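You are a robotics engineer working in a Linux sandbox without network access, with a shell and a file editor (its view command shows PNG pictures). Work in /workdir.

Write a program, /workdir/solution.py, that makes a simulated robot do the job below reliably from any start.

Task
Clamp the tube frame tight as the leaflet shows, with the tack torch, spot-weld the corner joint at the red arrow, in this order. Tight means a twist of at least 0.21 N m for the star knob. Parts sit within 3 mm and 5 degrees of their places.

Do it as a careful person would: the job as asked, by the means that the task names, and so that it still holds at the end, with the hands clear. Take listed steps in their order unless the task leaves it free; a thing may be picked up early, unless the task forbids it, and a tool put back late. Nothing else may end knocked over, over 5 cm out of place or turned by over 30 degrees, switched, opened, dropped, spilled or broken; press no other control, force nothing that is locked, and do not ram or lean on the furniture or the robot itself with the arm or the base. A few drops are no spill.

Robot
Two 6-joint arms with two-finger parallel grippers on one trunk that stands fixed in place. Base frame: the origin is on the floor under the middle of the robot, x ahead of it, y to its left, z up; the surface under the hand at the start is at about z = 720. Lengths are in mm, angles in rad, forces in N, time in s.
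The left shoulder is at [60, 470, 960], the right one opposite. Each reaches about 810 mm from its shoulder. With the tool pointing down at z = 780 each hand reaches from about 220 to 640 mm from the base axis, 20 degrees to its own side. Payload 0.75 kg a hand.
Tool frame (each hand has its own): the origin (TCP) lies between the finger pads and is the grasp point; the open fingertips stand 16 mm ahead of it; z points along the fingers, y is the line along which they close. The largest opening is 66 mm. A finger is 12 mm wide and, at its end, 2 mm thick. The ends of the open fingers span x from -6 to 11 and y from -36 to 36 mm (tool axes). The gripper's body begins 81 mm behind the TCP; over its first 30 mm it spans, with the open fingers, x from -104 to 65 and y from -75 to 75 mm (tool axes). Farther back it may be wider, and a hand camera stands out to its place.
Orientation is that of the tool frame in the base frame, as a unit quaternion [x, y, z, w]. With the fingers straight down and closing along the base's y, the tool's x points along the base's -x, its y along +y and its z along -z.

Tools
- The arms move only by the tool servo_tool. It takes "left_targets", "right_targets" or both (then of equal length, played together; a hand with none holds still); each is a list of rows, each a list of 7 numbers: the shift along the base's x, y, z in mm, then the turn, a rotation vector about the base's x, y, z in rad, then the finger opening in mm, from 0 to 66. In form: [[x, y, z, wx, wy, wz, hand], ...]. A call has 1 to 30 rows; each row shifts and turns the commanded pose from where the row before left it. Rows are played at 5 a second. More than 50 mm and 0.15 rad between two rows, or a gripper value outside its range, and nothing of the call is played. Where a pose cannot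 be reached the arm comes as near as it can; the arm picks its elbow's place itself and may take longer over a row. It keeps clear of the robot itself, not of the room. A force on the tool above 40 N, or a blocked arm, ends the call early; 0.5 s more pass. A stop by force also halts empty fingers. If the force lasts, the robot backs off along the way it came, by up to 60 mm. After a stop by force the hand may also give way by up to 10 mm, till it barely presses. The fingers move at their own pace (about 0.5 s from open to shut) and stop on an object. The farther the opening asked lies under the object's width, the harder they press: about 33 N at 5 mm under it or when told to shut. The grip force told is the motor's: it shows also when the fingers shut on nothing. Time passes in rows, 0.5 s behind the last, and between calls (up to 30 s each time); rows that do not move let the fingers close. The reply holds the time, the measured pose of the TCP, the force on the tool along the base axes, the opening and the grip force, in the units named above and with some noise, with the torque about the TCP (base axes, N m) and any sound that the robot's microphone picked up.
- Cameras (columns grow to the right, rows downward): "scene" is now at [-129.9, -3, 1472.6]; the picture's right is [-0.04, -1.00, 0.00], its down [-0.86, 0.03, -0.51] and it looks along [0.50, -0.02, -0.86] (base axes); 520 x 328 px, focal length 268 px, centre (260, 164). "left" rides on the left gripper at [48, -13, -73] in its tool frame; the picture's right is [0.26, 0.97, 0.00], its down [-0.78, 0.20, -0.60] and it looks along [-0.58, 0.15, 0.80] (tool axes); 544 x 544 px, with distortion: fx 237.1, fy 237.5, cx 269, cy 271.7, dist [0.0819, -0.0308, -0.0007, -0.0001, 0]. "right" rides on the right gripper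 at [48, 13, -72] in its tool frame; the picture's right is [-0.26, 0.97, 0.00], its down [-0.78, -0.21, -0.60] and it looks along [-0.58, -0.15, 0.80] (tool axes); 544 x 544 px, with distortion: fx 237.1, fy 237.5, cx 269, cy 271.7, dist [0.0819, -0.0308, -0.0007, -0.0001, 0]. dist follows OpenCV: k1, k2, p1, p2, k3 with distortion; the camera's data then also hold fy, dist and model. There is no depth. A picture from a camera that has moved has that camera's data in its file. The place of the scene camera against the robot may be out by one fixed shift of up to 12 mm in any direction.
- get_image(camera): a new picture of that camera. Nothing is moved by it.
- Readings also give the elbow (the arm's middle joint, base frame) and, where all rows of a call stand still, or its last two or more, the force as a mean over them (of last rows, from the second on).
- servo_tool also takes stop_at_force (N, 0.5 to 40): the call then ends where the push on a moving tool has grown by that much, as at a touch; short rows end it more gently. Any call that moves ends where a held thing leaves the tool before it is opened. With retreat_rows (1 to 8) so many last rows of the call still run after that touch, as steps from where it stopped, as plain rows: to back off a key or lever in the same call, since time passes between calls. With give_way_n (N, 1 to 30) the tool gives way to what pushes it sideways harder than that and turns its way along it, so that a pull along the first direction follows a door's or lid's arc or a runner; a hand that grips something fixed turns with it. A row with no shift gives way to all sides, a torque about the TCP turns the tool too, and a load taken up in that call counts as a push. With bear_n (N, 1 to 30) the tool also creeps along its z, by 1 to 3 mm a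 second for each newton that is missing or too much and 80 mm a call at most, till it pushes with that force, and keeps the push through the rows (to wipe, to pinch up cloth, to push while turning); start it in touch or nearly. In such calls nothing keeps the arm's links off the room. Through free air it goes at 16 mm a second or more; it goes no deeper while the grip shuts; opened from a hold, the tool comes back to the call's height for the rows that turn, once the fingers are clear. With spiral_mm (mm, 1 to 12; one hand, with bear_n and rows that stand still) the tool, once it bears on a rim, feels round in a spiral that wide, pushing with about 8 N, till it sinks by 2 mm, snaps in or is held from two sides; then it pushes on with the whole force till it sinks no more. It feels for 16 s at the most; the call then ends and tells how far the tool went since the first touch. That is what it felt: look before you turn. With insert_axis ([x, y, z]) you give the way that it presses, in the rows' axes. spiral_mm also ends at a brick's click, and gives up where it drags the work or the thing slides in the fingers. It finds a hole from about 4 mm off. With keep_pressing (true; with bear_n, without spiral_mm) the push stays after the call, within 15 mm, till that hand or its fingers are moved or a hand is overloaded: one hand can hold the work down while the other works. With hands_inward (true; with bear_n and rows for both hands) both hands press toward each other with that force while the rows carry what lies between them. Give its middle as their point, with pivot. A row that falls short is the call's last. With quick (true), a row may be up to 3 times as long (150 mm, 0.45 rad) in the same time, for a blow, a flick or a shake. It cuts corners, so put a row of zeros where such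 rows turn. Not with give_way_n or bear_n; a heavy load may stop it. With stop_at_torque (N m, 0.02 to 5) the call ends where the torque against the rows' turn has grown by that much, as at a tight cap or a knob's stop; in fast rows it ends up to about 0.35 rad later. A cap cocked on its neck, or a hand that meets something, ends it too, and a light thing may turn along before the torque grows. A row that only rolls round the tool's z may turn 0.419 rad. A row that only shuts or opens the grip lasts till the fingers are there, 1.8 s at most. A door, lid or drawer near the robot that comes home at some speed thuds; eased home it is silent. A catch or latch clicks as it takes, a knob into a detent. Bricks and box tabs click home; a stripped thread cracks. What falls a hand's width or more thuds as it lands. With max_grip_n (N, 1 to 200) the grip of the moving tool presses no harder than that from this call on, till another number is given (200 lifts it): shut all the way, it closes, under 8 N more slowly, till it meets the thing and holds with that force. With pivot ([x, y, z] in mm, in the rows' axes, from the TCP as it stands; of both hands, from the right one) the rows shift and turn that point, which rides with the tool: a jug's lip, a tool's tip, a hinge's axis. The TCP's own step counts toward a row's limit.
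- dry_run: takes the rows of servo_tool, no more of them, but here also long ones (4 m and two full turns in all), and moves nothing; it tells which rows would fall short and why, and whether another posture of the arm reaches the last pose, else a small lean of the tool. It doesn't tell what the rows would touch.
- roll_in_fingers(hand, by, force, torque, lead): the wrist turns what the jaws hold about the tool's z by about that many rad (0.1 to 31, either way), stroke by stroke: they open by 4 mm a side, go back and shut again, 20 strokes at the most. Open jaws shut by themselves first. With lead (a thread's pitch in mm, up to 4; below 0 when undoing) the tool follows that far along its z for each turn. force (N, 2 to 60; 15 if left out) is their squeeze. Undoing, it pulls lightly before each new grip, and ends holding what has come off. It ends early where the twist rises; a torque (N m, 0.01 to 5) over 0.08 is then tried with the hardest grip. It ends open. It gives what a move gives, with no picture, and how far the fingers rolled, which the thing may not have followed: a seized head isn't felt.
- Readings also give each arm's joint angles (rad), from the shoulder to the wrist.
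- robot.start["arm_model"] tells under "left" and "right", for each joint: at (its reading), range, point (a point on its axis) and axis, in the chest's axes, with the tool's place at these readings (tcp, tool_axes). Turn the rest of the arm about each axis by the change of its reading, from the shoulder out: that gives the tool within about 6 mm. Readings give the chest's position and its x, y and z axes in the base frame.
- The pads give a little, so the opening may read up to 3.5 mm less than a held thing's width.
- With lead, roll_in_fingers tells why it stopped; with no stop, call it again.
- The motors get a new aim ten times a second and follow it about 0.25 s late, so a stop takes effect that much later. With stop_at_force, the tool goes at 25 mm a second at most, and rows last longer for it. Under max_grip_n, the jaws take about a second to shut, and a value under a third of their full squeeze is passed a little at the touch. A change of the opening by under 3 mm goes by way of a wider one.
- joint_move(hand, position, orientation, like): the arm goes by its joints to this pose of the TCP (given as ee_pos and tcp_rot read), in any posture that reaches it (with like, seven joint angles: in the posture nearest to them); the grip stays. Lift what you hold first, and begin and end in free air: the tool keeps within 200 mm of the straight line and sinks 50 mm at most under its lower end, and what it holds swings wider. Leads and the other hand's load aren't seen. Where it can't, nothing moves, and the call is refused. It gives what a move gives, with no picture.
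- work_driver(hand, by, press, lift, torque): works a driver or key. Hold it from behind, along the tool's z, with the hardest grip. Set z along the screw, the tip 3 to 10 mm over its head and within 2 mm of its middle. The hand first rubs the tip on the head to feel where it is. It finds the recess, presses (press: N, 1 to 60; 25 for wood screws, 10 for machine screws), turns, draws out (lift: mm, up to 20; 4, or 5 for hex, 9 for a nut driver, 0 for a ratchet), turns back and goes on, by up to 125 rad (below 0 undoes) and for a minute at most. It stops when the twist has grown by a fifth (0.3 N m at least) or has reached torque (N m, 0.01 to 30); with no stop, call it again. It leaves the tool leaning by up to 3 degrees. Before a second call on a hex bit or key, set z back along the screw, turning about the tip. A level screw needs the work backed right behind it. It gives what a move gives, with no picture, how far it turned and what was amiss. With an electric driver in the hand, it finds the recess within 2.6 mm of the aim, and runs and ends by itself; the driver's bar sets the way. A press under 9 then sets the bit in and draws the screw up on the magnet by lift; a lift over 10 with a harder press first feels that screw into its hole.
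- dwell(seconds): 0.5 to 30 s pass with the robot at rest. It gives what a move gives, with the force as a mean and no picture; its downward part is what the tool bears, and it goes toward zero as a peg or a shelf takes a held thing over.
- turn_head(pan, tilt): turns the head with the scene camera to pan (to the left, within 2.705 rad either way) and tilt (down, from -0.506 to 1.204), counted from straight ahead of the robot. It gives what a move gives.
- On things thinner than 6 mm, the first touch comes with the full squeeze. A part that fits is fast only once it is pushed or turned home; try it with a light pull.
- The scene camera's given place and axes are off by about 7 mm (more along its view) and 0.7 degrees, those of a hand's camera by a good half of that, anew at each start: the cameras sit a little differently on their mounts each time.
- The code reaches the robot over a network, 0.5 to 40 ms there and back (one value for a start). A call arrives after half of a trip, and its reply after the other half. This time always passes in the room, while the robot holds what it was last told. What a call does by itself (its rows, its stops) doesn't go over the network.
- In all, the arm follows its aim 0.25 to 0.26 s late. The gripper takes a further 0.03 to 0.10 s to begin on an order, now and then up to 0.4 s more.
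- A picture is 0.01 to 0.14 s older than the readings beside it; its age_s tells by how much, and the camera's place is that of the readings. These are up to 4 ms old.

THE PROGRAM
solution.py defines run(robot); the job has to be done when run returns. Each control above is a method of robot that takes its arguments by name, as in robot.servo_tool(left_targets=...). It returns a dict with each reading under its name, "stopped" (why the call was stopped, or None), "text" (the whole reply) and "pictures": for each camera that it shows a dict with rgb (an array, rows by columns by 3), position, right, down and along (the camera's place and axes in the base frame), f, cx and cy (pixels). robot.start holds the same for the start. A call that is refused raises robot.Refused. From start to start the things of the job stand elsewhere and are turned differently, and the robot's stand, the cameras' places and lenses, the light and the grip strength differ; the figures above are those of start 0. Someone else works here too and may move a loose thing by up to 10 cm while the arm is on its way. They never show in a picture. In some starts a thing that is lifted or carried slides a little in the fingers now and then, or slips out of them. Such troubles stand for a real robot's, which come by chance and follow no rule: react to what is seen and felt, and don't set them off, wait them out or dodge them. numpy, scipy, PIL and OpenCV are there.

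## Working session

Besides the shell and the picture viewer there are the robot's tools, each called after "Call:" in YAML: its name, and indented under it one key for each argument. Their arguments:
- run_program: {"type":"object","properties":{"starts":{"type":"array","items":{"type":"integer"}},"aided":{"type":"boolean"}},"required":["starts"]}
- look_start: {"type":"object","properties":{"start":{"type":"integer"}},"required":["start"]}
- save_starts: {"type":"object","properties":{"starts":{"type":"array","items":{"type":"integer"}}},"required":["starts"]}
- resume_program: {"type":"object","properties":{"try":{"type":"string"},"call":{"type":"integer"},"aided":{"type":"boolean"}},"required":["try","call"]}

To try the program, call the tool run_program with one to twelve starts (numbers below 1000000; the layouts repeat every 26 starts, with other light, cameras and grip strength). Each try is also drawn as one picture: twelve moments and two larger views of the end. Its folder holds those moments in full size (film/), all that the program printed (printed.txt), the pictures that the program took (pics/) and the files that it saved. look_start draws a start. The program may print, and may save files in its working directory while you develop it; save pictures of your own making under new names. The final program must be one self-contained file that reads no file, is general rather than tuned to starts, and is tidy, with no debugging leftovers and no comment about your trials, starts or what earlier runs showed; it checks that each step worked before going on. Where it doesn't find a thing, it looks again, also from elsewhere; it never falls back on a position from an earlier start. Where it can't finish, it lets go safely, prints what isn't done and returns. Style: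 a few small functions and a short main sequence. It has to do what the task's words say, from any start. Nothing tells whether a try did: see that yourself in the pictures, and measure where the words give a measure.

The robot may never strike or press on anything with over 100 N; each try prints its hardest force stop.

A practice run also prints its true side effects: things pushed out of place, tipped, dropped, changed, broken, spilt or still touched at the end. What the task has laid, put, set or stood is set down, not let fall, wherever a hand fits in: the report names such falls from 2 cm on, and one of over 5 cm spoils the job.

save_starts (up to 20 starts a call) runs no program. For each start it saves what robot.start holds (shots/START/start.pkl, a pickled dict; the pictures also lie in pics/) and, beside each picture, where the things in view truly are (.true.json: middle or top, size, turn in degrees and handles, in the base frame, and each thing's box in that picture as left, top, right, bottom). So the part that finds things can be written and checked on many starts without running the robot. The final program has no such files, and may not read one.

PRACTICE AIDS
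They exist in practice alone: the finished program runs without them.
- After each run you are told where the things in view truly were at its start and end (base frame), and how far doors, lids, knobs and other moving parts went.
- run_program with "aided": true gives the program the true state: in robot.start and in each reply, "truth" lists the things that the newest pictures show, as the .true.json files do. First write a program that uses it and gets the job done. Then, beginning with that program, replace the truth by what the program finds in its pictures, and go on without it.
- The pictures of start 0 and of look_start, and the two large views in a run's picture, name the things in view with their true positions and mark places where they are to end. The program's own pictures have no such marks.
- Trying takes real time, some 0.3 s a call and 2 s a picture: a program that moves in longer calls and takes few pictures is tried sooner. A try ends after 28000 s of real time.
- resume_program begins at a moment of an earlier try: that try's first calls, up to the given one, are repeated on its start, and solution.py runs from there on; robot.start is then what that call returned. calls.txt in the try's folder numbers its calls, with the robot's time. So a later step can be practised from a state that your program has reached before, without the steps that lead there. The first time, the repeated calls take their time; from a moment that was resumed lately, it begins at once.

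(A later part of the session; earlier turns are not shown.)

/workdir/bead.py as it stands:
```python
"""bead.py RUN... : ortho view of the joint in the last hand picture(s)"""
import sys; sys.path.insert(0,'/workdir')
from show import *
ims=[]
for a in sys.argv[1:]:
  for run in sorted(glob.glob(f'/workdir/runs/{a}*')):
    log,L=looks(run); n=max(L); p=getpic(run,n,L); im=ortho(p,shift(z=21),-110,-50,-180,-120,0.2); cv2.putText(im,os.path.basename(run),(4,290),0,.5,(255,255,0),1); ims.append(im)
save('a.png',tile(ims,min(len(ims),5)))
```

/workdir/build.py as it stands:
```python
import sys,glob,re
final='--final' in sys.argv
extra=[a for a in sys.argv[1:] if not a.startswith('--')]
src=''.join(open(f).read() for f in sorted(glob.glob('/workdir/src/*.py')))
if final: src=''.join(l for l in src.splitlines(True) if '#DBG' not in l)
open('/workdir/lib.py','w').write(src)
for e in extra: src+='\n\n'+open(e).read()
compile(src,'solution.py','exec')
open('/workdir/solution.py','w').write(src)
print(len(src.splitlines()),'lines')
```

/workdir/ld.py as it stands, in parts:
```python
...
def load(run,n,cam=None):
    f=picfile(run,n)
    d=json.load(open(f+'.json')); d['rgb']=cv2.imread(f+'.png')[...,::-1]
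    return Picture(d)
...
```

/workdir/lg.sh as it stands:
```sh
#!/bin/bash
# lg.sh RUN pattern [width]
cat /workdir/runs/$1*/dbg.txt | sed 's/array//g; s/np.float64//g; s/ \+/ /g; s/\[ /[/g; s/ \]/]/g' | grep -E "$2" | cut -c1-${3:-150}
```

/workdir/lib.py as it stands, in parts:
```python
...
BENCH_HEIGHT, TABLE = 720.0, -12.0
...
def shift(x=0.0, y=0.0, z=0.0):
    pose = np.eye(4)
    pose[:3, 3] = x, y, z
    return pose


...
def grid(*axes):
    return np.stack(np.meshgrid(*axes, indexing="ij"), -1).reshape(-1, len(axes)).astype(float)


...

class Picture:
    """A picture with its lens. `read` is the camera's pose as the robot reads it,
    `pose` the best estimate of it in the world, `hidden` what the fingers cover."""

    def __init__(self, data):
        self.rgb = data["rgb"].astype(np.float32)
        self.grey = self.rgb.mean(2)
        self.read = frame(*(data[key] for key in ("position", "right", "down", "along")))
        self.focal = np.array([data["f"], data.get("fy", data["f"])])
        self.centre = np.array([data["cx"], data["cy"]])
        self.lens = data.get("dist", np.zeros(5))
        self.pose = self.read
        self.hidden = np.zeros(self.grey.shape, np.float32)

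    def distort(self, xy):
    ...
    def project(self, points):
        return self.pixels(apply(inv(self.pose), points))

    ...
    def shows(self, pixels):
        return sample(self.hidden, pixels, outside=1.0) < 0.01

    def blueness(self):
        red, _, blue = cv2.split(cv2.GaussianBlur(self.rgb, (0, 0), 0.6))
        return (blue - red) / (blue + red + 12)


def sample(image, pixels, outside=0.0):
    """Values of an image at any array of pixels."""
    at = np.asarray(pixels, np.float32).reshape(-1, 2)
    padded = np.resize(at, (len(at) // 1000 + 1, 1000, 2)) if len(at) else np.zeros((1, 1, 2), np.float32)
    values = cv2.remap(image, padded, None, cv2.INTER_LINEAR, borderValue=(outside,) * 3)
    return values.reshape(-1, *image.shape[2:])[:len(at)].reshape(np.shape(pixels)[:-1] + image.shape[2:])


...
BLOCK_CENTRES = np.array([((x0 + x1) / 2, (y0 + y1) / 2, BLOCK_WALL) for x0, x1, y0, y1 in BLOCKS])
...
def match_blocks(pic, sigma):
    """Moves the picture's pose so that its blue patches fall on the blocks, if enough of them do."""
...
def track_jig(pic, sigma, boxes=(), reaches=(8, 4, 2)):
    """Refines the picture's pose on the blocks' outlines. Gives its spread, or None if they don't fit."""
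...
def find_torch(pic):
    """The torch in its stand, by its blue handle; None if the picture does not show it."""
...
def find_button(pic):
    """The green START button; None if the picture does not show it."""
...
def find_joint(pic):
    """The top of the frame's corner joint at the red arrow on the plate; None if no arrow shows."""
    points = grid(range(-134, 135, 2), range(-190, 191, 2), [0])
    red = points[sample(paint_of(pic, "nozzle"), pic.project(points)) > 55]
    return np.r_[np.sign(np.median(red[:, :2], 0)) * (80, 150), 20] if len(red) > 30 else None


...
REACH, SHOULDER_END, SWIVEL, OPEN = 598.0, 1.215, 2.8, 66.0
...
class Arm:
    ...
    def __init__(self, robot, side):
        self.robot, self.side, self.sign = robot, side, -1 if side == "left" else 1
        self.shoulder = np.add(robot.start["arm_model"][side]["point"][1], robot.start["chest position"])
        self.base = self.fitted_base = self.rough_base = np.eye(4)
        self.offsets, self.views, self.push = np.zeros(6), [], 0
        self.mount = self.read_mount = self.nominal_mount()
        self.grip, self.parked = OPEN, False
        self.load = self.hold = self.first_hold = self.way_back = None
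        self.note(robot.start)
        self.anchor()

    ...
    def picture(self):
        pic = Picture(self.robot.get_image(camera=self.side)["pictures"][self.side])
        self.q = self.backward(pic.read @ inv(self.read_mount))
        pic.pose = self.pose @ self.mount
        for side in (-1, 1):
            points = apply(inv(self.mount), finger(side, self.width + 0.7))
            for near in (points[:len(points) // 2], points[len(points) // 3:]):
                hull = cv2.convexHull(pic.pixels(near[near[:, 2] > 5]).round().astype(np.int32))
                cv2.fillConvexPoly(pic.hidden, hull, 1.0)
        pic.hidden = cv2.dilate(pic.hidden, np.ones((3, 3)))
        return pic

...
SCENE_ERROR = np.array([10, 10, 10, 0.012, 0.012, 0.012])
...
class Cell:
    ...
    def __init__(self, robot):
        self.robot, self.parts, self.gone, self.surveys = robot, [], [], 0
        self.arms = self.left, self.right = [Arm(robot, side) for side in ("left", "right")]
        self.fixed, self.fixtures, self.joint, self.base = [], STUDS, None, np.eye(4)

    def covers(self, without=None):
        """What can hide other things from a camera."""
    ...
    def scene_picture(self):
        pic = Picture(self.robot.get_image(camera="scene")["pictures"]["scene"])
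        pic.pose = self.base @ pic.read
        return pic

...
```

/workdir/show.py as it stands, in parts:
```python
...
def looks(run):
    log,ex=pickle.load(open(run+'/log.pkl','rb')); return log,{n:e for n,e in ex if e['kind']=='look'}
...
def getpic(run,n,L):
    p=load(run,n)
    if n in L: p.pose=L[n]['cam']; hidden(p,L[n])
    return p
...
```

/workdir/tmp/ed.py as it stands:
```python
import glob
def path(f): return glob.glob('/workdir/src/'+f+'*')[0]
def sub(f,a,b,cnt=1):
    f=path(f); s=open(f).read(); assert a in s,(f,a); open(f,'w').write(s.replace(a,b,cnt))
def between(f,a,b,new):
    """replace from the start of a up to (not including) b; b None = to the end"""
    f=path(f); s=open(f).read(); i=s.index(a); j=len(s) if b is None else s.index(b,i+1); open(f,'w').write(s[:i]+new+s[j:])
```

```bash
cd /workdir && cat ld.py dbg.py; ls shots | head -80 | tr '\n' ' '; python3 bead.py 056
```

```text
import sys,json,pickle,glob,os; sys.path.insert(0,'/workdir')
from lib import *
np.set_printoptions(precision=2,suppress=True,linewidth=200)
_c={}
def picfile(run,n):
    if run not in _c:
        log,_=pickle.load(open(run+'/log.pkl','rb'))
        fs=sorted((f for f in glob.glob(run+'/pics/*.png') if not os.path.basename(f).startswith('000')),key=lambda f:int(os.path.basename(f).split('_')[0]))
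        ns=[l[0] for l in log if l[1]=='get_image']
        _c[run]=dict(zip(ns,fs[len(fs)-len(ns):]))
    return _c[run][n][:-4]
def load(run,n,cam=None):
    f=picfile(run,n)
    d=json.load(open(f+'.json')); d['rgb']=cv2.imread(f+'.png')[...,::-1]
    return Picture(d)
def save(f,im): cv2.imwrite('/workdir/tmp/'+f,np.ascontiguousarray(np.clip(im,0,255).astype(np.uint8)[...,::-1]))
def ortho(pic,pose,x0,x1,y0,y1,res,gamma=1.0,step=10):
    """image of the plane z=0 of pose; x to the right, y up; grid"""
    X,Y=np.meshgrid(np.arange(x0,x1,res),np.arange(y1,y0,-res))
    uv=pic.project(apply(pose,np.stack([X,Y,0*X],-1).reshape(-1,3))).reshape(*X.shape,2).astype(np.float32)
    im=cv2.remap(pic.rgb,uv,None,cv2.INTER_CUBIC); im=(255*(np.clip(im,0,255)/255)**gamma).astype(np.uint8)
    ov=im.copy()
    for x in range(int(np.ceil(x0/step))*step,int(x1),step):
        u=int(round((x-x0)/res)); cv2.line(ov,(u,0),(u,im.shape[0]),(0,255,0) if x%50 else (255,0,255),1)
    for y in range(int(np.ceil(y0/step))*step,int(y1),step):
        v=int(round((y1-y)/res)); cv2.line(ov,(0,v),(im.shape[1],v),(0,255,0) if y%50 else (255,0,255),1)
    im=cv2.addWeighted(im,.75,ov,.25,0)
    for x in range(int(np.ceil(x0/50))*50,int(x1),50): cv2.putText(im,str(x),(int((x-x0)/res),12),0,.4,(255,255,0),1)
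    for y in range(int(np.ceil(y0/50))*50,int(y1),50): cv2.putText(im,str(y),(0,int((y1-y)/res)),0,.4,(255,255,0),1)
    return im
def tile(ims,cols):
    H=max(i.shape[0] for i in ims);W=max(i.shape[1] for i in ims); rows=(len(ims)+cols-1)//cols
    M=np.zeros((rows*H,cols*W,3),np.uint8)
    for k,i in enumerate(ims): M[k//cols*H:k//cols*H+i.shape[0],k%cols*W:k%cols*W+i.shape[1]]=np.clip(i,0,255)
    return M
import pickle, time, traceback, os, json
import numpy as np
class Logged:
    """dev wrapper: logs calls and replies without pixels"""
    def __init__(s, robot):
        s._r=robot; s.log=[]; s.start=robot.start; s.Refused=robot.Refused; s.n=0; s.extra=[]; s.t=robot.start.get('t',0); s.tr=robot.start.get('truth'); s.J=None; s.g=None
    def __getattr__(s,name):
        f=getattr(s._r,name)
        def call(**kw):
            rep=f(**kw); s.n+=1; s.t=rep.get('t',s.t)
            s.tr=rep.get('truth') or s.tr
            s.log.append((s.n,name,kw,{k:v for k,v in rep.items() if k!='pictures'}))
            for l in rep['text'].split('\n'):
                if any(w in l for w in ('sound','heard','click','thud','crack')): s.g['log']('SOUND',l)
            return rep
        return call
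    def stamp(s): return f'[{s.n} {s.t:.0f}s]'
    def note(s,**kw): s.extra.append((s.n,kw))
    def things(s):
        t=s.tr
        if not t: return []
        if isinstance(t,dict): t=t.get('things') or sum((v if isinstance(v,list) else v.get('things',[]) for v in t.values()),[])
        return t
    def truth(s,part):
        if not s.tr: return ''
        b=s.g['CELL'].base; o=np.linalg.inv(b)[:3,3]
        J=np.array([round((o[0]-15)/50)*50+15,round((o[1]-40)/50)*50+40,732])
        c=[t for t in s.things() if t['name']==part.kind]
        if not c: return 'T?'
        t=min(c,key=lambda t:np.linalg.norm(np.array(t['centre'])-J-part.pose[:3,3]))
        yaw=np.degrees(np.arctan2(part.pose[1,0],part.pose[0,0]))
        return f"T-err {part.pose[:3,3]-(np.array(t['centre'])-J)} yaw {(yaw-t['yaw']+90)%180-90:.1f} tilt {t.get('tilt')}/{np.degrees(np.arccos(min(part.pose[2,2],1))):.1f}"
    def checkpoint(s,cell):
        r=cell.robot
        cell.robot=None
        for a in cell.arms: a.robot=None
        st=dict(cell={k:v for k,v in cell.__dict__.items() if k not in('arms','left','right','parts','gone')},
                parts=[dict(p.__dict__) for p in cell.parts],
                arms=[{k:(v if k!='load' else (cell.parts.index(v) if v in cell.parts else None)) for k,v in a.__dict__.items() if k not in('reply','way_back')} for a in cell.arms])
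        cell.robot=r
        for a in cell.arms: a.robot=r
        pickle.dump(st,open(f'state_{s.n}.pkl','wb')); s.g['log']('CHECKPOINT',s.n,'t',s.t); s.dump()
    def dump(s): pickle.dump((s.log,s.extra),open('log.pkl','wb'))
def restore(g,robot,f):
    st=pickle.load(open(f,'rb'))
    cell=g['Cell'].__new__(g['Cell']); cell.__dict__.update(st['cell']); cell.robot=robot; cell.parts=[]; cell.gone=[]; cell.surveys=2
    for d in st['parts']:
        p=g['Part'](d['kind'],d['pose']); p.__dict__.update(d); cell.parts.append(p)
    cell.button=g['Part']('start button',st['button']) if st.get('button') is not None else None
    cell.arms=[]
    for d in st['arms']:
        a=g['Arm'].__new__(g['Arm']); a.__dict__.update(d); a.robot=robot; a.load=None if d['load'] is None else cell.parts[d['load']]; a.reply=robot.start; cell.arms.append(a)
    cell.left,cell.right=cell.arms
    return cell
def run(robot,g):
    robot=Logged(robot); robot.g=g; g['LOG']=open('dbg.txt','w'); t0=time.time()
    try:
        if robot.start.get('t',0)>0 and 'RESUME' in g:
            g['CELL']=cell=restore(g,robot,g['RESUME']); g['resumed'](cell)
        else:
            g['CELL']=cell=g['Cell'](robot); g['job'](cell)
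    except BaseException:
        traceback.print_exc(file=g['LOG']); print(traceback.format_exc()[-400:])
    finally:
        robot.dump(); print('real',round(time.time()-t0),'s'); g['LOG'].close()
def _yaw(s,part):
    t=s.log[-1][3].get('truth')
    if not t: return ''
    b=s.g['CELL'].base; o=np.linalg.inv(b)[:3,3]
    J=np.array([round((o[0]-15)/50)*50+15,round((o[1]-40)/50)*50+40,732])
    c=[x for x in t if x['name']==part.kind and np.linalg.norm(np.array(x['centre'])-J-part.pose[:3,3])<30]
    return [(x['yaw'],x['centre'][2]-732) for x in c]
Logged.yaw=_yaw
def _torch(s):
    rep=next(l[3] for l in s.log[::-1] if 'right_ee_pos' in l[3]); t=rep.get('truth') or []
    g=s.g; b=g['CELL'].base; o=np.linalg.inv(b)[:3,3]
    J=np.array([round((o[0]-15)/50)*50+15,round((o[1]-40)/50)*50+40,732])
    R=g['CELL'].right; q=R.backward(_read(rep,'right')); out=[(R.pose_at(q)@R.hold@g['MOUTH'])[:3,3],rep['right_ft_force'][2]] if R.load else []
    return out+[(x['yaw'],x['tilt'],np.array(x['handles'][0])-J) for x in t if x['name']=='tack torch']
def _read(rep,side):
    from scipy.spatial.transform import Rotation
    P=np.eye(4); P[:3,3]=rep[side+'_ee_pos']; P[:3,:3]=Rotation.from_quat(rep[side+'_tcp_rot']).as_matrix(); return P
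Logged.torch=_torch
0 1 10 11 12 13 14 15 16 17 18 19 2 20 21 22 23 24 25 3 4 5 6 7 8 9 Traceback (most recent call last):
  File "/workdir/bead.py", line 7, in <module>
    log,L=looks(run); n=max(L); p=getpic(run,n,L); im=ortho(p,shift(z=21),-110,-50,-180,-120,0.2); cv2.putText(im,os.path.basename(run),(4,290),0,.5,(255,255,0),1); ims.append(im)
                        ~~~^^^
ValueError: max() iterable argument is empty
```

View /workdir/runs/056_start112/pics/003_scene.png

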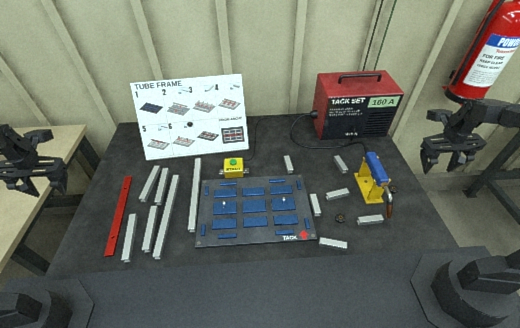

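```bash
cd /workdir && python3 build.py && cat > tmp/s1.py <<'E'
import sys; sys.path.insert(0,'/workdir')
from ld import *
for n in (3,5,7,9):
    f=f'/workdir/runs/056_start112/pics/{n:03d}_scene'
    d=json.load(open(f+'.json')); d['rgb']=cv2.imread(f+'.png')[...,::-1]
    pic=Picture(d); pic.pose=shift(z=TABLE-BENCH_HEIGHT)@pic.read
    m=match_blocks(pic,SCENE_ERROR); t=m and track_jig(pic,SCENE_ERROR,reaches=(3,2,1.5)) is not None
    print(n,m,t,getattr(pic,'info',None),find_joint(pic),find_torch(pic),find_button(pic), np.median(pic.blueness()[150:250,130:400]))
E
python3 tmp/s1.py; ls shots/0 shots/0/pics; sed -i 's/log,L=looks(run); n=max(L);/log,L=looks(run)\n    if not L: continue\n    n=max(L);/' bead.py; python3 bead.py 056
```

```text
1876 lines
3 True False None [ -80. -150.   20.] <lib.Part object at 0x7f89cae15350> <lib.Part object at 0x7f89b14e1a30> 0.02362281
5 True False None [ -80. -150.   20.] <lib.Part object at 0x7f89cb20f4d0> <lib.Part object at 0x7f89cae61d30> 0.06149143
7 True False None [ -80. -150.   20.] <lib.Part object at 0x7f89cb2064c0> <lib.Part object at 0x7f89b10e0470> 0.0503114
9 True False None [ -80. -150.   20.] <lib.Part object at 0x7f89b10150a0> <lib.Part object at 0x7f89b1015010> 0.0560287
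shots/0:
pics
start.pkl

shots/0/pics:
000_left.json
000_left.png
000_left.true.json
000_right.json
000_right.png
000_right.true.json
000_scene.json
000_scene.png
000_scene.true.json
```

View /workdir/tmp/a.png

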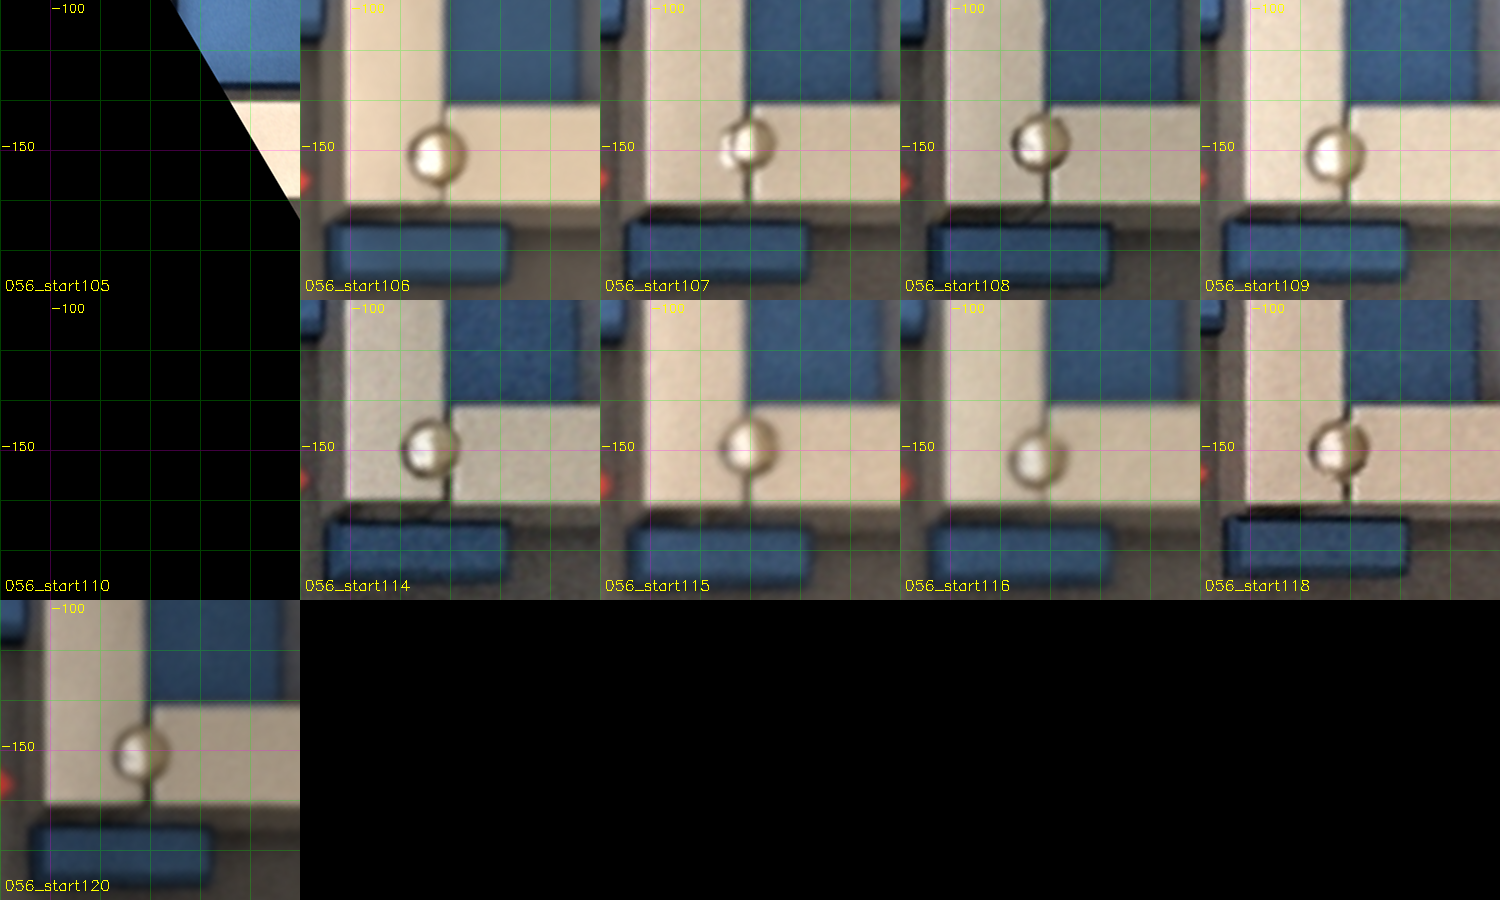

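Call:
save_starts:
  starts: [1000,1001,1002,1003,1004,1005,1006,1007,1008,1009,1010,1011,1012,1013,1014,1015,1016,1017,1018,1019]

```text
shots/1000: start.pkl, pics/000_scene.true.json, pics/000_right.true.json, pics/000_left.true.json
shots/1001: start.pkl, pics/000_scene.true.json, pics/000_right.true.json, pics/000_left.true.json
shots/1002: start.pkl, pics/000_scene.true.json, pics/000_right.true.json, pics/000_left.true.json
shots/1003: start.pkl, pics/000_scene.true.json, pics/000_right.true.json, pics/000_left.true.json
shots/1004: start.pkl, pics/000_scene.true.json, pics/000_right.true.json, pics/000_left.true.json
shots/1005: start.pkl, pics/000_scene.true.json, pics/000_right.true.json, pics/000_left.true.json
shots/1006: start.pkl, pics/000_scene.true.json, pics/000_right.true.json, pics/000_left.true.json
shots/1007: start.pkl, pics/000_scene.true.json, pics/000_right.true.json, pics/000_left.true.json
shots/1008: start.pkl, pics/000_scene.true.json, pics/000_right.true.json, pics/000_left.true.json
shots/1009: start.pkl, pics/000_scene.true.json, pics/000_right.true.json, pics/000_left.true.json
shots/1010: start.pkl, pics/000_scene.true.json, pics/000_right.true.json, pics/000_left.true.json
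shots/1011: start.pkl, pics/000_scene.true.json, pics/000_right.true.json, pics/000_left.true.json
shots/1012: start.pkl, pics/000_scene.true.json, pics/000_right.true.json, pics/000_left.true.json
shots/1013: start.pkl, pics/000_scene.true.json, pics/000_right.true.json, pics/000_left.true.json
shots/1014: start.pkl, pics/000_scene.true.json, pics/000_right.true.json, pics/000_left.true.json
shots/1015: start.pkl, pics/000_scene.true.json, pics/000_right.true.json, pics/000_left.true.json
shots/1016: start.pkl, pics/000_scene.true.json, pics/000_right.true.json, pics/000_left.true.json
shots/1017: start.pkl, pics/000_scene.true.json, pics/000_right.true.json, pics/000_left.true.json
shots/1018: start.pkl, pics/000_scene.true.json, pics/000_right.true.json, pics/000_left.true.json
shots/1019: start.pkl, pics/000_scene.true.json, pics/000_right.true.json, pics/000_left.true.json
```

```bash
cd /workdir && ./lg.sh 056_start107 'TACK|pushed|SOUND|bead|AGAIN|aim|off' 170 | tail -30; cat runs/056_start107/printed.txt | tail
```

```text
[291 491s] AGAIN the short tube slipped out
[848 1541s] TACK 26.0
[866 1572s] aim [1.69 -1.8 0.68]
[869 1574s] aim [0.6 0.64 -0.42]
[870 1579s] SOUND heard: click
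[870 1579s] pushed [0.5 -1.67 3.08] [([-75.31, -148.97, 33.55]), 1.6, (-154.0, 22, ([42., -103., 142.]))]
[871 1580s] off 0 [0.6 -0.2 -8.86] [([-74.81, -148.88, 33.69]), -2.9, (-154.0, 22, ([42., -103., 142.]))]
[884 1605s] bead 0.15602459
Looking again: the short tube slipped out.
The knob is tight at 0.32 N m.
The knob is tight at 0.35 N m.
real 1298 s
```

```bash
cd /workdir && cat > tmp/s2.py <<'E'
import sys; sys.path.insert(0,'/workdir')
from ld import *
fs={}
for r in sorted(glob.glob('/workdir/runs/0[2-9]*_start*')):
    c=sorted(glob.glob(r+'/pics/003_scene.json'))
    if c: fs[r.split('start')[1]]=c[0][:-5]
for r in sorted(glob.glob('/workdir/shots/1???')): fs[os.path.basename(r)]=r+'/pics/000_scene'
for s,f in fs.items():
    d=json.load(open(f+'.json')); d['rgb']=cv2.imread(f+'.png')[...,::-1]
    pic=Picture(d); pic.pose=shift(z=TABLE-BENCH_HEIGHT)@pic.read
    m=match_blocks(pic,SCENE_ERROR); t=m and track_jig(pic,SCENE_ERROR,reaches=(3,2,1.5)) is not None
    b=pic.blueness()
    bl=np.median(sample(b,pic.project(BLOCK_CENTRES[:9]))); pl=np.median(sample(b,pic.project(grid((-90,-35,35,90),(-150,-50,50,150),[0]))))
    tb=np.median(sample(b,pic.project(grid(range(-150,250,20),range(-500,500,20),[-12]))))
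    print(s,int(m),int(t),getattr(pic,'info',None),find_joint(pic) is not None,find_torch(pic) is not None,find_button(pic) is not None, 'block %.2f plate %.2f table %.2f'%(bl,pl,tb))
E
python3 tmp/s2.py
```

```text
0 1 1 (652, 652, np.float64(0.98), 0.14) True True True block 0.31 plate -0.06 table -0.10
17 1 1 (650, 630, np.float64(0.93), 0.11) True True True block 0.29 plate -0.08 table -0.13
13 1 1 (652, 651, np.float64(0.98), 0.15) True True True block 0.30 plate -0.06 table -0.11
20 1 1 (652, 576, np.float64(0.85), 0.15) True True True block 0.32 plate -0.05 table -0.10
9 1 1 (652, 494, np.float64(0.72), 0.17) True True True block 0.32 plate -0.04 table -0.10
39 1 1 (652, 642, np.float64(0.97), 0.15) True True True block 0.33 plate -0.04 table -0.09
46 1 1 (652, 597, np.float64(0.89), 0.12) True True True block 0.30 plate -0.07 table -0.13
27 1 1 (652, 454, np.float64(0.66), 0.13) True True True block 0.34 plate -0.02 table -0.07
28 1 1 (652, 623, np.float64(0.93), 0.12) True True True block 0.31 plate -0.06 table -0.11
29 1 1 (650, 568, np.float64(0.85), 0.13) True True True block 0.31 plate -0.05 table -0.11
32 1 1 (652, 563, np.float64(0.84), 0.13) True True True block 0.31 plate -0.06 table -0.11
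33 1 1 (650, 477, np.float64(0.7), 0.17) True True True block 0.35 plate -0.02 table -0.07
35 1 1 (652, 523, np.float64(0.76), 0.15) True True True block 0.32 plate -0.05 table -0.10
42 1 1 (652, 635, np.float64(0.96), 0.13) True True True block 0.27 plate -0.09 table -0.14
43 1 1 (652, 634, np.float64(0.93), 0.17) True True True block 0.30 plate -0.07 table -0.12
53 1 1 (652, 622, np.float64(0.94), 0.16) True True True block 0.33 plate -0.03 table -0.08
54 1 1 (652, 553, np.float64(0.82), 0.14) True True True block 0.26 plate -0.10 table -0.17
55 1 1 (652, 403, np.float64(0.59), 0.15) True True True block 0.37 plate 0.00 table -0.05
56 1 1 (652, 651, np.float64(0.97), 0.15) True True True block 0.30 plate -0.06 table -0.12
57 1 1 (652, 650, np.float64(0.97), 0.17) True True True block 0.31 plate -0.06 table -0.12
60 1 1 (652, 641, np.float64(0.97), 0.14) True True True block 0.28 plate -0.09 table -0.14
61 1 1 (652, 628, np.float64(0.94), 0.15) True True True block 0.27 plate -0.10 table -0.16
62 1 1 (652, 620, np.float64(0.94), 0.15) True True True block 0.25 plate -0.11 table -0.17
63 1 1 (652, 628, np.float64(0.94), 0.11) True True True block 0.30 plate -0.06 table -0.12
64 1 1 (652, 602, np.float64(0.9), 0.17) True True True block 0.33 plate -0.04 table -0.09
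66 1 1 (652, 648, np.float64(0.97), 0.16) True True True block 0.29 plate -0.08 table -0.13
67 1 1 (652, 609, np.float64(0.9), 0.13) True True True block 0.32 plate -0.05 table -0.10
68 1 1 (652, 396, np.float64(0.59), 0.17) True True True block 0.37 plate 0.01 table -0.04
69 1 1 (652, 628, np.float64(0.94), 0.14) True True True block 0.29 plate -0.08 table -0.14
70 1 1 (652, 618, np.float64(0.92), 0.14) True True True block 0.27 plate -0.10 table -0.15
71 1 1 (652, 615, np.float64(0.92), 0.15) True True True block 0.31 plate -0.06 table -0.11
72 1 1 (652, 591, np.float64(0.87), 0.11) True True True block 0.30 plate -0.07 table -0.13
73 1 1 (652, 625, np.float64(0.94), 0.13) True True True block 0.30 plate -0.07 table -0.12
75 1 1 (652, 627, np.float64(0.94), 0.13) True True True block 0.29 plate -0.07 table -0.13
76 1 1 (652, 646, np.float64(0.97), 0.13) True True True block 0.27 plate -0.10 table -0.15
77 1 1 (652, 627, np.float64(0.94), 0.18) True True True block 0.30 plate -0.06 table -0.12
85 1 1 (650, 524, np.float64(0.78), 0.16) True True True block 0.31 plate -0.07 table -0.13
87 1 1 (652, 642, np.float64(0.95), 0.13) True True True block 0.30 plate -0.06 table -0.11
93 1 1 (650, 544, np.float64(0.81), 0.16) True True True block 0.34 plate -0.03 table -0.08
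1 1 1 (652, 610, np.float64(0.91), 0.13) True True True block 0.27 plate -0.11 table -0.16
11 1 1 (652, 638, np.float64(0.95), 0.17) True True True block 0.33 plate -0.04 table -0.09
16 1 1 (652, 649, np.float64(0.97), 0.17) True True True block 0.34 plate -0.03 table -0.08
2 1 1 (652, 635, np.float64(0.96), 0.14) True True True block 0.31 plate -0.06 table -0.11
4 1 1 (652, 600, np.float64(0.89), 0.13) True True True block 0.31 plate -0.05 table -0.11
8 1 1 (652, 645, np.float64(0.98), 0.15) True True True block 0.31 plate -0.06 table -0.12
105 1 1 (652, 591, np.float64(0.87), 0.16) True True True block 0.33 plate -0.03 table -0.08
106 1 1 (652, 592, np.float64(0.88), 0.14) True True True block 0.29 plate -0.07 table -0.13
107 1 1 (652, 575, np.float64(0.85), 0.15) True True True block 0.29 plate -0.08 table -0.14
108 1 1 (652, 649, np.float64(0.98), 0.15) True True True block 0.30 plate -0.07 table -0.13
109 1 1 (652, 561, np.float64(0.85), 0.15) True True True block 0.33 plate -0.03 table -0.09
110 1 1 (652, 545, np.float64(0.81), 0.16) True True True block 0.34 plate -0.02 table -0.08
112 1 0 None True True True block 0.42 plate 0.07 table 0.02
114 1 1 (652, 601, np.float64(0.91), 0.15) True True True block 0.33 plate -0.05 table -0.10
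115 1 1 (652, 648, np.float64(0.98), 0.16) True True True block 0.31 plate -0.05 table -0.10
116 1 1 (652, 575, np.float64(0.85), 0.14) True True True block 0.34 plate -0.04 table -0.10
118 1 1 (652, 586, np.float64(0.87), 0.14) True True True block 0.32 plate -0.05 table -0.11
120 1 1 (652, 627, np.float64(0.95), 0.15) True True True block 0.31 plate -0.05 table -0.10
1000 1 1 (652, 576, np.float64(0.86), 0.13) True True True block 0.31 plate -0.05 table -0.11
1001 1 1 (652, 641, np.float64(0.96), 0.14) True True True block 0.33 plate -0.04 table -0.09
1002 1 1 (652, 632, np.float64(0.95), 0.15) True True False block 0.27 plate -0.09 table -0.14
1003 1 1 (650, 577, np.float64(0.85), 0.13) True True False block 0.27 plate -0.11 table -0.16
1004 1 1 (652, 623, np.float64(0.93), 0.13) True True True block 0.30 plate -0.08 table -0.13
1005 1 1 (652, 605, np.float64(0.88), 0.13) True False True block 0.29 plate -0.07 table -0.12
1006 1 1 (650, 552, np.float64(0.82), 0.16) True True False block 0.33 plate -0.03 table -0.07
1007 1 1 (652, 589, np.float64(0.87), 0.13) True True True block 0.32 plate -0.04 table -0.09
1008 1 1 (652, 625, np.float64(0.93), 0.14) True True True block 0.29 plate -0.08 table -0.13
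1009 1 1 (652, 503, np.float64(0.75), 0.15) True True True block 0.34 plate -0.01 table -0.06
1010 1 1 (652, 651, np.float64(0.98), 0.15) True True True block 0.29 plate -0.08 table -0.13
1011 1 1 (652, 600, np.float64(0.9), 0.14) True True True block 0.31 plate -0.06 table -0.11
1012 1 1 (652, 616, np.float64(0.92), 0.13) True True True block 0.30 plate -0.07 table -0.12
1013 1 1 (652, 613, np.float64(0.92), 0.13) True False True block 0.29 plate -0.08 table -0.14
1014 1 1 (652, 626, np.float64(0.93), 0.15) True True True block 0.33 plate -0.03 table -0.08
1015 1 1 (652, 649, np.float64(0.98), 0.12) True True True block 0.28 plate -0.08 table -0.13
1016 1 1 (652, 635, np.float64(0.95), 0.15) True True True block 0.31 plate -0.05 table -0.10
1017 1 1 (652, 603, np.float64(0.89), 0.14) True True True block 0.30 plate -0.07 table -0.12
1018 1 1 (652, 648, np.float64(0.98), 0.16) True True True block 0.27 plate -0.09 table -0.14
1019 1 1 (652, 652, np.float64(0.98), 0.14) True True True block 0.30 plate -0.07 table -0.12
```

```bash
cd /workdir && cat > tmp/s3.py <<'E'
import sys; sys.path.insert(0,'/workdir')
from show import *
def chroma(rgb):
    rgb=cv2.blur(rgb.astype(np.float32),(5,5)); g=rgb.mean(2); m=(g>25)&(g<110)
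    c=np.median((rgb/g[...,None].clip(1))[m],0); return c
rows={k:[] for k in ('scene','left','right')}
for r in sorted(glob.glob('/workdir/runs/05[0-6]_start*'))+sorted(glob.glob('/workdir/runs/04[5-9]_start*')):
    if not os.path.exists(r+'/log.pkl'): continue
    s=r.split('start')[1]
    if not os.path.exists(r+'/pics/000_scene.png'): print('no start pic',r); continue
    log,L=looks(r)
    for cam in ('left','right'):
        c0=chroma(cv2.imread(r+f'/pics/000_{cam}.png')[...,::-1])
        ns=[n for n in L if L[n]['side']==cam and L[n]['info'] and L[n]['info'][0]>300][:4]
        v=[]
        for n in ns:
            p=getpic(r,n,L); b=p.blueness()
            px=p.project(BLOCK_CENTRES[:9]); bl=np.median(sample(b,px)[p.shows(px)])
            px=p.project(grid((-125,125),range(-180,181,20),[0])); pl=np.median(sample(b,px)[p.shows(px)])
            v.append((bl,pl))
        if v: rows[cam].append((int(s),*c0,(c0[2]-c0[0])/(c0[2]+c0[0]),*np.median(v,0)))
    c0=chroma(cv2.imread(r+f'/pics/000_scene.png')[...,::-1]); rows['scene'].append((int(s),*c0,(c0[2]-c0[0])/(c0[2]+c0[0])))
np.set_printoptions(precision=3,threshold=100000)
for k,v in rows.items():
    v=np.array(sorted(set(v))); print(k,len(v),'mean',v.mean(0)[1:],'sd',v.std(0)[1:],'min',v.min(0)[1:],'max',v.max(0)[1:])
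    if k!='scene': print('  resid sd block',np.std(v[:,5]-v[:,4]),'plate',np.std(v[:,6]-v[:,4]))
    else: print(v[np.argsort(v[:,4])][[0,1,2,-3,-2,-1]])
E
python3 tmp/s3.py 2>&1 | tail -20
```

```text
no start pic /workdir/runs/045_start17
no start pic /workdir/runs/046_start17
no start pic /workdir/runs/047_start0
scene 56 mean [ 1.099  1.001  0.898 -0.101] sd [0.041 0.01  0.039 0.04 ] min [ 0.939  0.966  0.807 -0.177] max [1.175 1.036 1.022 0.042]
[[ 61.      1.175   0.999   0.823  -0.177]
 [116.      1.153   1.024   0.807  -0.177]
 [ 62.      1.175   0.989   0.836  -0.168]
 [ 55.      1.026   1.016   0.956  -0.036]
 [ 68.      1.004   1.006   0.989  -0.007]
 [112.      0.939   1.036   1.022   0.042]]
left 32 mean [ 1.119  1.004  0.877 -0.121  0.316 -0.063] sd [0.039 0.009 0.034 0.036 0.028 0.029] min [ 1.007  0.985  0.803 -0.203  0.241 -0.138] max [ 1.212  1.032  0.96  -0.024  0.375  0.017]
  resid sd block 0.01677578470542579 plate 0.01269016374857225
right 45 mean [ 1.119  1.005  0.875 -0.122  0.296 -0.063] sd [0.037 0.009 0.032 0.034 0.032 0.027] min [ 1.033  0.989  0.798 -0.207  0.207 -0.123] max [ 1.213  1.029  0.951 -0.042  0.364  0.003]
  resid sd block 0.036144901796541125 plate 0.01177427162720015
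```

```bash
cd /workdir/tmp && cat > e1.py <<'E'
from ed import *
sub('b_','''class Picture:
    """A picture with its lens. `read` is the camera's pose as the robot reads it,
    `pose` the best estimate of it in the world, `hidden` what the fingers cover."""

    def __init__(self, data):
        self.rgb = data["rgb"].astype(np.float32)
''','''BENCH_TINT = np.array([1.11, 1.0, 0.885])


def white_balance(data):
    """The gains that take a camera's colour cast off the dark bench in its picture."""
    rgb = cv2.blur(data["rgb"].astype(np.float32), (5, 5)).reshape(-1, 3) + 0.1
    dark = rgb[abs(rgb.mean(1) - 68) < 43]
    return BENCH_TINT / np.median(dark / dark.mean(1, keepdims=True), 0)


class Picture:
    """A picture with its lens. `read` is the camera's pose as the robot reads it,
    `pose` the best estimate of it in the world, `hidden` what the fingers cover."""

    def __init__(self, data, gains):
        self.rgb = (data["rgb"] * gains).astype(np.float32)
''')
sub('d_','''        self.grip, self.parked = OPEN, False
''','''        self.grip, self.parked, self.gains = OPEN, False, white_balance(robot.start["pictures"][side])
''')
sub('d_','''["pictures"][self.side])
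        self.q =''','''["pictures"][self.side], self.gains)
        self.q =''')
sub('f_','''STUDS, None, np.eye(4)
''','''STUDS, None, np.eye(4)
        self.gains = white_balance(robot.start["pictures"]["scene"])
''')
sub('f_','''["pictures"]["scene"])
        pic.pose''','''["pictures"]["scene"], self.gains)
        pic.pose''')
E
python3 e1.py; cd ..; python3 build.py
python3 - <<'E'
s=open('/workdir/ld.py').read()
s=s.replace("    return Picture(d)\n","    return Picture(d,gains(f))\ndef gains(f):\n    g=os.path.dirname(f)+'/000_'+f.split('_')[-1]+'.png'\n    return white_balance({'rgb':cv2.imread(g)[...,::-1]}) if os.path.exists(g) else 1\n")
open('/workdir/ld.py','w').write(s)
s=open('/workdir/dbg.py').read()
s=s.replace("cell.surveys=2\n","cell.surveys=2; cell.__dict__.setdefault('gains',1)\n").replace("a.robot=robot; a.load=","a.__dict__.setdefault('gains',1); a.robot=robot; a.load=")
open('/workdir/dbg.py','w').write(s)
E
sed -i 's/pic=Picture(d);/pic=Picture(d,gains(f));/' tmp/s2.py; python3 tmp/s2.py | awk '{print $1,$2,$3,$5,$6,$8,$9,$10,$12,$14,$16}' | sort -k5 | head -12;  python3 tmp/s2.py | grep False; ./lg.sh 056_start105 'LEG|AGAIN|check|survey|CHECKP|cut short|SHOVE|SOUND|found' 210 | head -70
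```

```text
1887 lines
116 1 1 390, np.float64(0.58), True True True 0.39 0.02 -0.05
85 1 1 462, np.float64(0.68), True True True 0.33 -0.04 -0.11
9 1 1 511, np.float64(0.75), True True True 0.31 -0.05 -0.11
1003 1 1 563, np.float64(0.82), True True False 0.31 -0.07 -0.12
54 1 1 556, np.float64(0.82), True True True 0.30 -0.06 -0.13
107 1 1 561, np.float64(0.83), True True True 0.30 -0.06 -0.12
106 1 1 559, np.float64(0.83), True True True 0.31 -0.05 -0.11
72 1 1 569, np.float64(0.84), True True True 0.31 -0.06 -0.12
1005 1 1 589, np.float64(0.85), True False True 0.31 -0.05 -0.10
35 1 1 576, np.float64(0.85), True True True 0.30 -0.07 -0.13
32 1 1 585, np.float64(0.87), True True True 0.30 -0.06 -0.12
70 1 1 582, np.float64(0.87), True True True 0.31 -0.05 -0.11
1002 1 1 (652, 635, np.float64(0.95), 0.15) True True False block 0.28 plate -0.08 table -0.13
1003 1 1 (650, 563, np.float64(0.82), 0.14) True True False block 0.31 plate -0.07 table -0.12
1005 1 1 (652, 589, np.float64(0.85), 0.13) True False True block 0.31 plate -0.05 table -0.10
1006 1 1 (650, 636, np.float64(0.94), 0.16) True True False block 0.28 plate -0.08 table -0.12
1013 1 1 (652, 598, np.float64(0.89), 0.13) True False True block 0.31 plate -0.07 table -0.12
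[4 4s] survey [('tac', 62, -420, 90, -1), ('cla', 96, 457, -7, 173), ('lon', 14, 283, -2, -1), ('lon', 36, 239, -2, 2), ('cro', -77, 336, -2, 4), ('cro', -66, 390, -2, 6), ('cro', 120, 384, -2, 0), ('cro', 194,
[64 127s] survey [('tac', 62, -420, 90, -1), ('cla', 96, 456, -7, 173), ('lon', 14, 283, -2, -1), ('lon', 36, 239, -2, 2), ('cro', -77, 336, -2, 4), ('cro', -66, 390, -2, 6), ('cro', 120, 384, -2, 0), ('cro', 1
[64 127s] LEG long tube [-90. 0.] from [36. 239. -2.] left s 0.0 lean 0.0 cost [1.44 0.19 1.16] True
[92 168s] check 0.84 (481, 466, 0, 0) [-0.03 0.05 0.47 -0.03 0.15 -0.46] T-err [0.1 -0. 0.01] yaw 0.0 tilt 0/0.2
[92 168s] CHECKPOINT 92 t 168.0
[92 168s] LEG long tube [90. 0.] from [14. 283. -2.] left s 0.0 lean -28.0 cost [3.75 0.09 1.82] True
[116 203s] check 0.84 (436, 436, 0, 0) [-0. 0.57 -0.34 -0. 0.23 -0.36] T-err [-0.4 0. -0.35] yaw -0.1 tilt 0/0.0
[116 203s] CHECKPOINT 116 t 203.3
[116 203s] LEG cross tube [0. -150.] from [-77. 336. -2.] left s -20.0 lean 0.0 cost [13.77 0.14 2.2] [-58. 0. 17.8]
[133 234s] LEG cross tube [0. -150.] from [-58. 0. 18.] right s -20.0 lean 0.0 cost [4.09 2.21 1.2] True
[160 278s] check 0.84 (270, 263, 0, 0) [0.09 -0.11 0.07 0.08 0.29 1.42] T-err [-1. 0.09 0.74] yaw 0.1 tilt 0/0.5
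[160 278s] CHECKPOINT 160 t 277.8
[160 278s] LEG cross tube [0. 150.] from [-66. 390. -2.] left s -20.0 lean -10.0 cost [1.96 0.09 1.19] True
[187 316s] check 0.84 (270, 259, 0, 0) [0.03 -0.33 -0.06 0.03 -0.03 0.45] T-err [-1. -0.18 0.2] yaw 0.1 tilt 0/0.2
[187 316s] CHECKPOINT 187 t 316.2
[187 316s] LEG cross tube [0. -50.] from [194. 333. -2.] left s -20.0 lean 24.0 cost [7.3 1.65 2.15] True
[215 358s] check 0.84 (216, 215, 0, 0) [0.04 -0.12 -0.01 0.03 -0.6 0.55] T-err [-1. -0.36 0.27] yaw -0.2 tilt 0/0.2
[215 358s] CHECKPOINT 215 t 357.5
[215 358s] LEG cross tube [0. 50.] from [120. 384. -2.] left s -20.0 lean 0.0 cost [1.98 0.08 1.23] True
[241 395s] check 0.84 (270, 256, 0, 0) [0.04 -0.27 -0.03 0.04 -0.5 0.57] T-err [-0. -0.38 0.27] yaw -0.1 tilt 0/0.2
[241 395s] CHECKPOINT 241 t 394.7
[241 395s] LEG short tube [35. 100.] from [208. -125. -2.] right s 0.0 lean -36.0 cost [7.34 0.48 3.53] True
[271 449s] check 0.84 (80, 80, 0, 0) [0.05 0.03 1.31 0.05 0.02 1.7] T-err [0.03 -1. 1.5] yaw -0.0 tilt 0/0.3
[271 449s] CHECKPOINT 271 t 448.9
[271 449s] LEG short tube [-35. 100.] from [13. -256. -2.] right s 12.0 lean -20.0 cost [3.28 0.12 2.2] True
[297 488s] check 0.84 (135, 131, 0, 0) [-0.01 -0.28 -0.24 -0.01 -0.21 -0.31] T-err [-0.24 -0. -0.28] yaw 0.1 tilt 0/0.1
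[297 488s] CHECKPOINT 297 t 488.2
[297 488s] LEG short tube [35. -100.] from [-89. -255. -2.] right s 12.0 lean -20.0 cost [3.15 0.13 2.05] True
[323 526s] check 0.84 (135, 121, 0, 0) [0.07 -0.52 -0.09 0.07 -0.3 0.46] T-err [-0.41 1. 0.18] yaw 0.2 tilt 0/0.4
[323 526s] CHECKPOINT 323 t 526.0
[323 526s] LEG short tube [-35. -100.] from [-78. -325. -2.] right s 12.0 lean -10.0 cost [3.91 0.34 3.3] True
[351 572s] check 0.84 (135, 135, 0, 0) [0.02 -0.38 0.53 0.02 -0.14 0.72] T-err [0.26 0. 0.63] yaw 0.2 tilt 0/0.1
[351 572s] CHECKPOINT 351 t 572.4
[351 572s] LEG short tube [35. 0.] from [238. -252. -2.] right s 12.0 lean -10.0 cost [7.87 6.15 1.46] True
[375 610s] check 0.84 (135, 135, 0, 0) [0.03 0.11 -0.25 0.03 -0.25 0.] T-err [-0.07 -1. -0.12] yaw -0.3 tilt 0/0.2
[375 610s] CHECKPOINT 375 t 610.5
[375 610s] LEG short tube [-35. 0.] from [-80. -392. -2.] right s -32.0 lean 12.0 cost [17.5 7.43 0.43] [-28. 0. 17.8]
[393 651s] LEG short tube [-35. 0.] from [-28. 0. 18.] right s 0.0 lean 0.0 cost [1.5 0.22 1.19] True
[420 690s] check 0.84 (134, 134, 0, 0) [0.04 -0.31 0.52 0.04 0.21 0.82] T-err [0.05 -1. 0.67] yaw 0.4 tilt 0/0.2
[420 690s] CHECKPOINT 420 t 689.9
[420 690s] LEG clamp bar [0. 0.] from [96. 456. -7.] left s 0.0 lean -10.0 cost [4. 0.74 1.17] True
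[431 712s] cut short left stopped in row 17 (left hand): the arm was blocked; the commanded pose is now the measured one t: 711.6
[453 738s] check 0.08 (474, 37, 0, 0) [0.01 3.06 3.02 -0.07 -3.9 0.96] T-err [4.42 -15. 1.99] yaw 12.8 tilt 0/0.4
[453 738s] check 0.07 (473, 33, 0, 0) [-0.21 10.18 8.88 -0.59 -4.51 3.56] T-err [1.17 -15.32 6.22] yaw 11.4 tilt 0/1.0
[453 738s] AGAIN the clamp bar is not in its seat
[459 751s] found 2 clamp bar [-3.56 14.61 24.] 1.25 False False T-err [0.44 -0.39 -1.] yaw 0.4 tilt 0/0.0
[459 751s] survey [('tac', 62, -420, 90, -1), ('sta', -72, -483, -2, 0), ('sta', -154, -94, -2, 0), ('cla', -4, 15, 24, 76)]
[459 751s] LEG clamp bar [0. 0.] from [-4. 15. 24.] left s 0.0 lean -20.0 cost [6.1 2.19 1.13] True
[503 823s] check 0.84 (530, 530, 0, 0) [0.01 -0.88 -1.06 0.01 0.28 -0.39] T-err [0.3 0. -0.72] yaw 0.2 tilt 0/0.1
[503 823s] CHECKPOINT 503 t 823.2
[503 823s] LEG star knob [0. 100.] from [-154. -94. -2.] right s 0.0 lean 24.0 cost [7.93 2.48 2.52] True
[709 1233s] CHECKPOINT 709 t 1233.1
[709 1233s] LEG star knob [0. -100.] from [-72. -483. -2.] right s 0.0 lean -10.0 cost [0.56 0.37 0.1] True
[751 1310s] AGAIN the knob is not tight yet
[753 1316s] survey [('tac', 62, -420, 90, -1)]
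[762 1336s] cut short right None t: 1336.2
[763 1338s] AGAIN the knob is not tight yet
[767 1346s] survey [('tac', 62, -420, 90, -1)]
[777 1367s] AGAIN the knob is not tight yet
[779 1373s] survey [('tac', 62, -420, 90, -1)]
[789 1394s] AGAIN the knob is not tight yet
[791 1400s] survey [('tac', 62, -420, 90, -1)]
[801 1420s] AGAIN the knob is not tight yet
[803 1426s] survey [('tac', 62, -420, 90, -1)]
[813 1447s] AGAIN the knob is not tight yet
[815 1453s] survey [('tac', 62, -420, 90, -1)]
[825 1474s] AGAIN the knob is not tight yet
[827 1479s] survey [('tac', 62, -420, 90, -1)]
[837 1500s] AGAIN the knob is not tight yet
[839 1506s] survey [('tac', 62, -420, 90, -1)]
```

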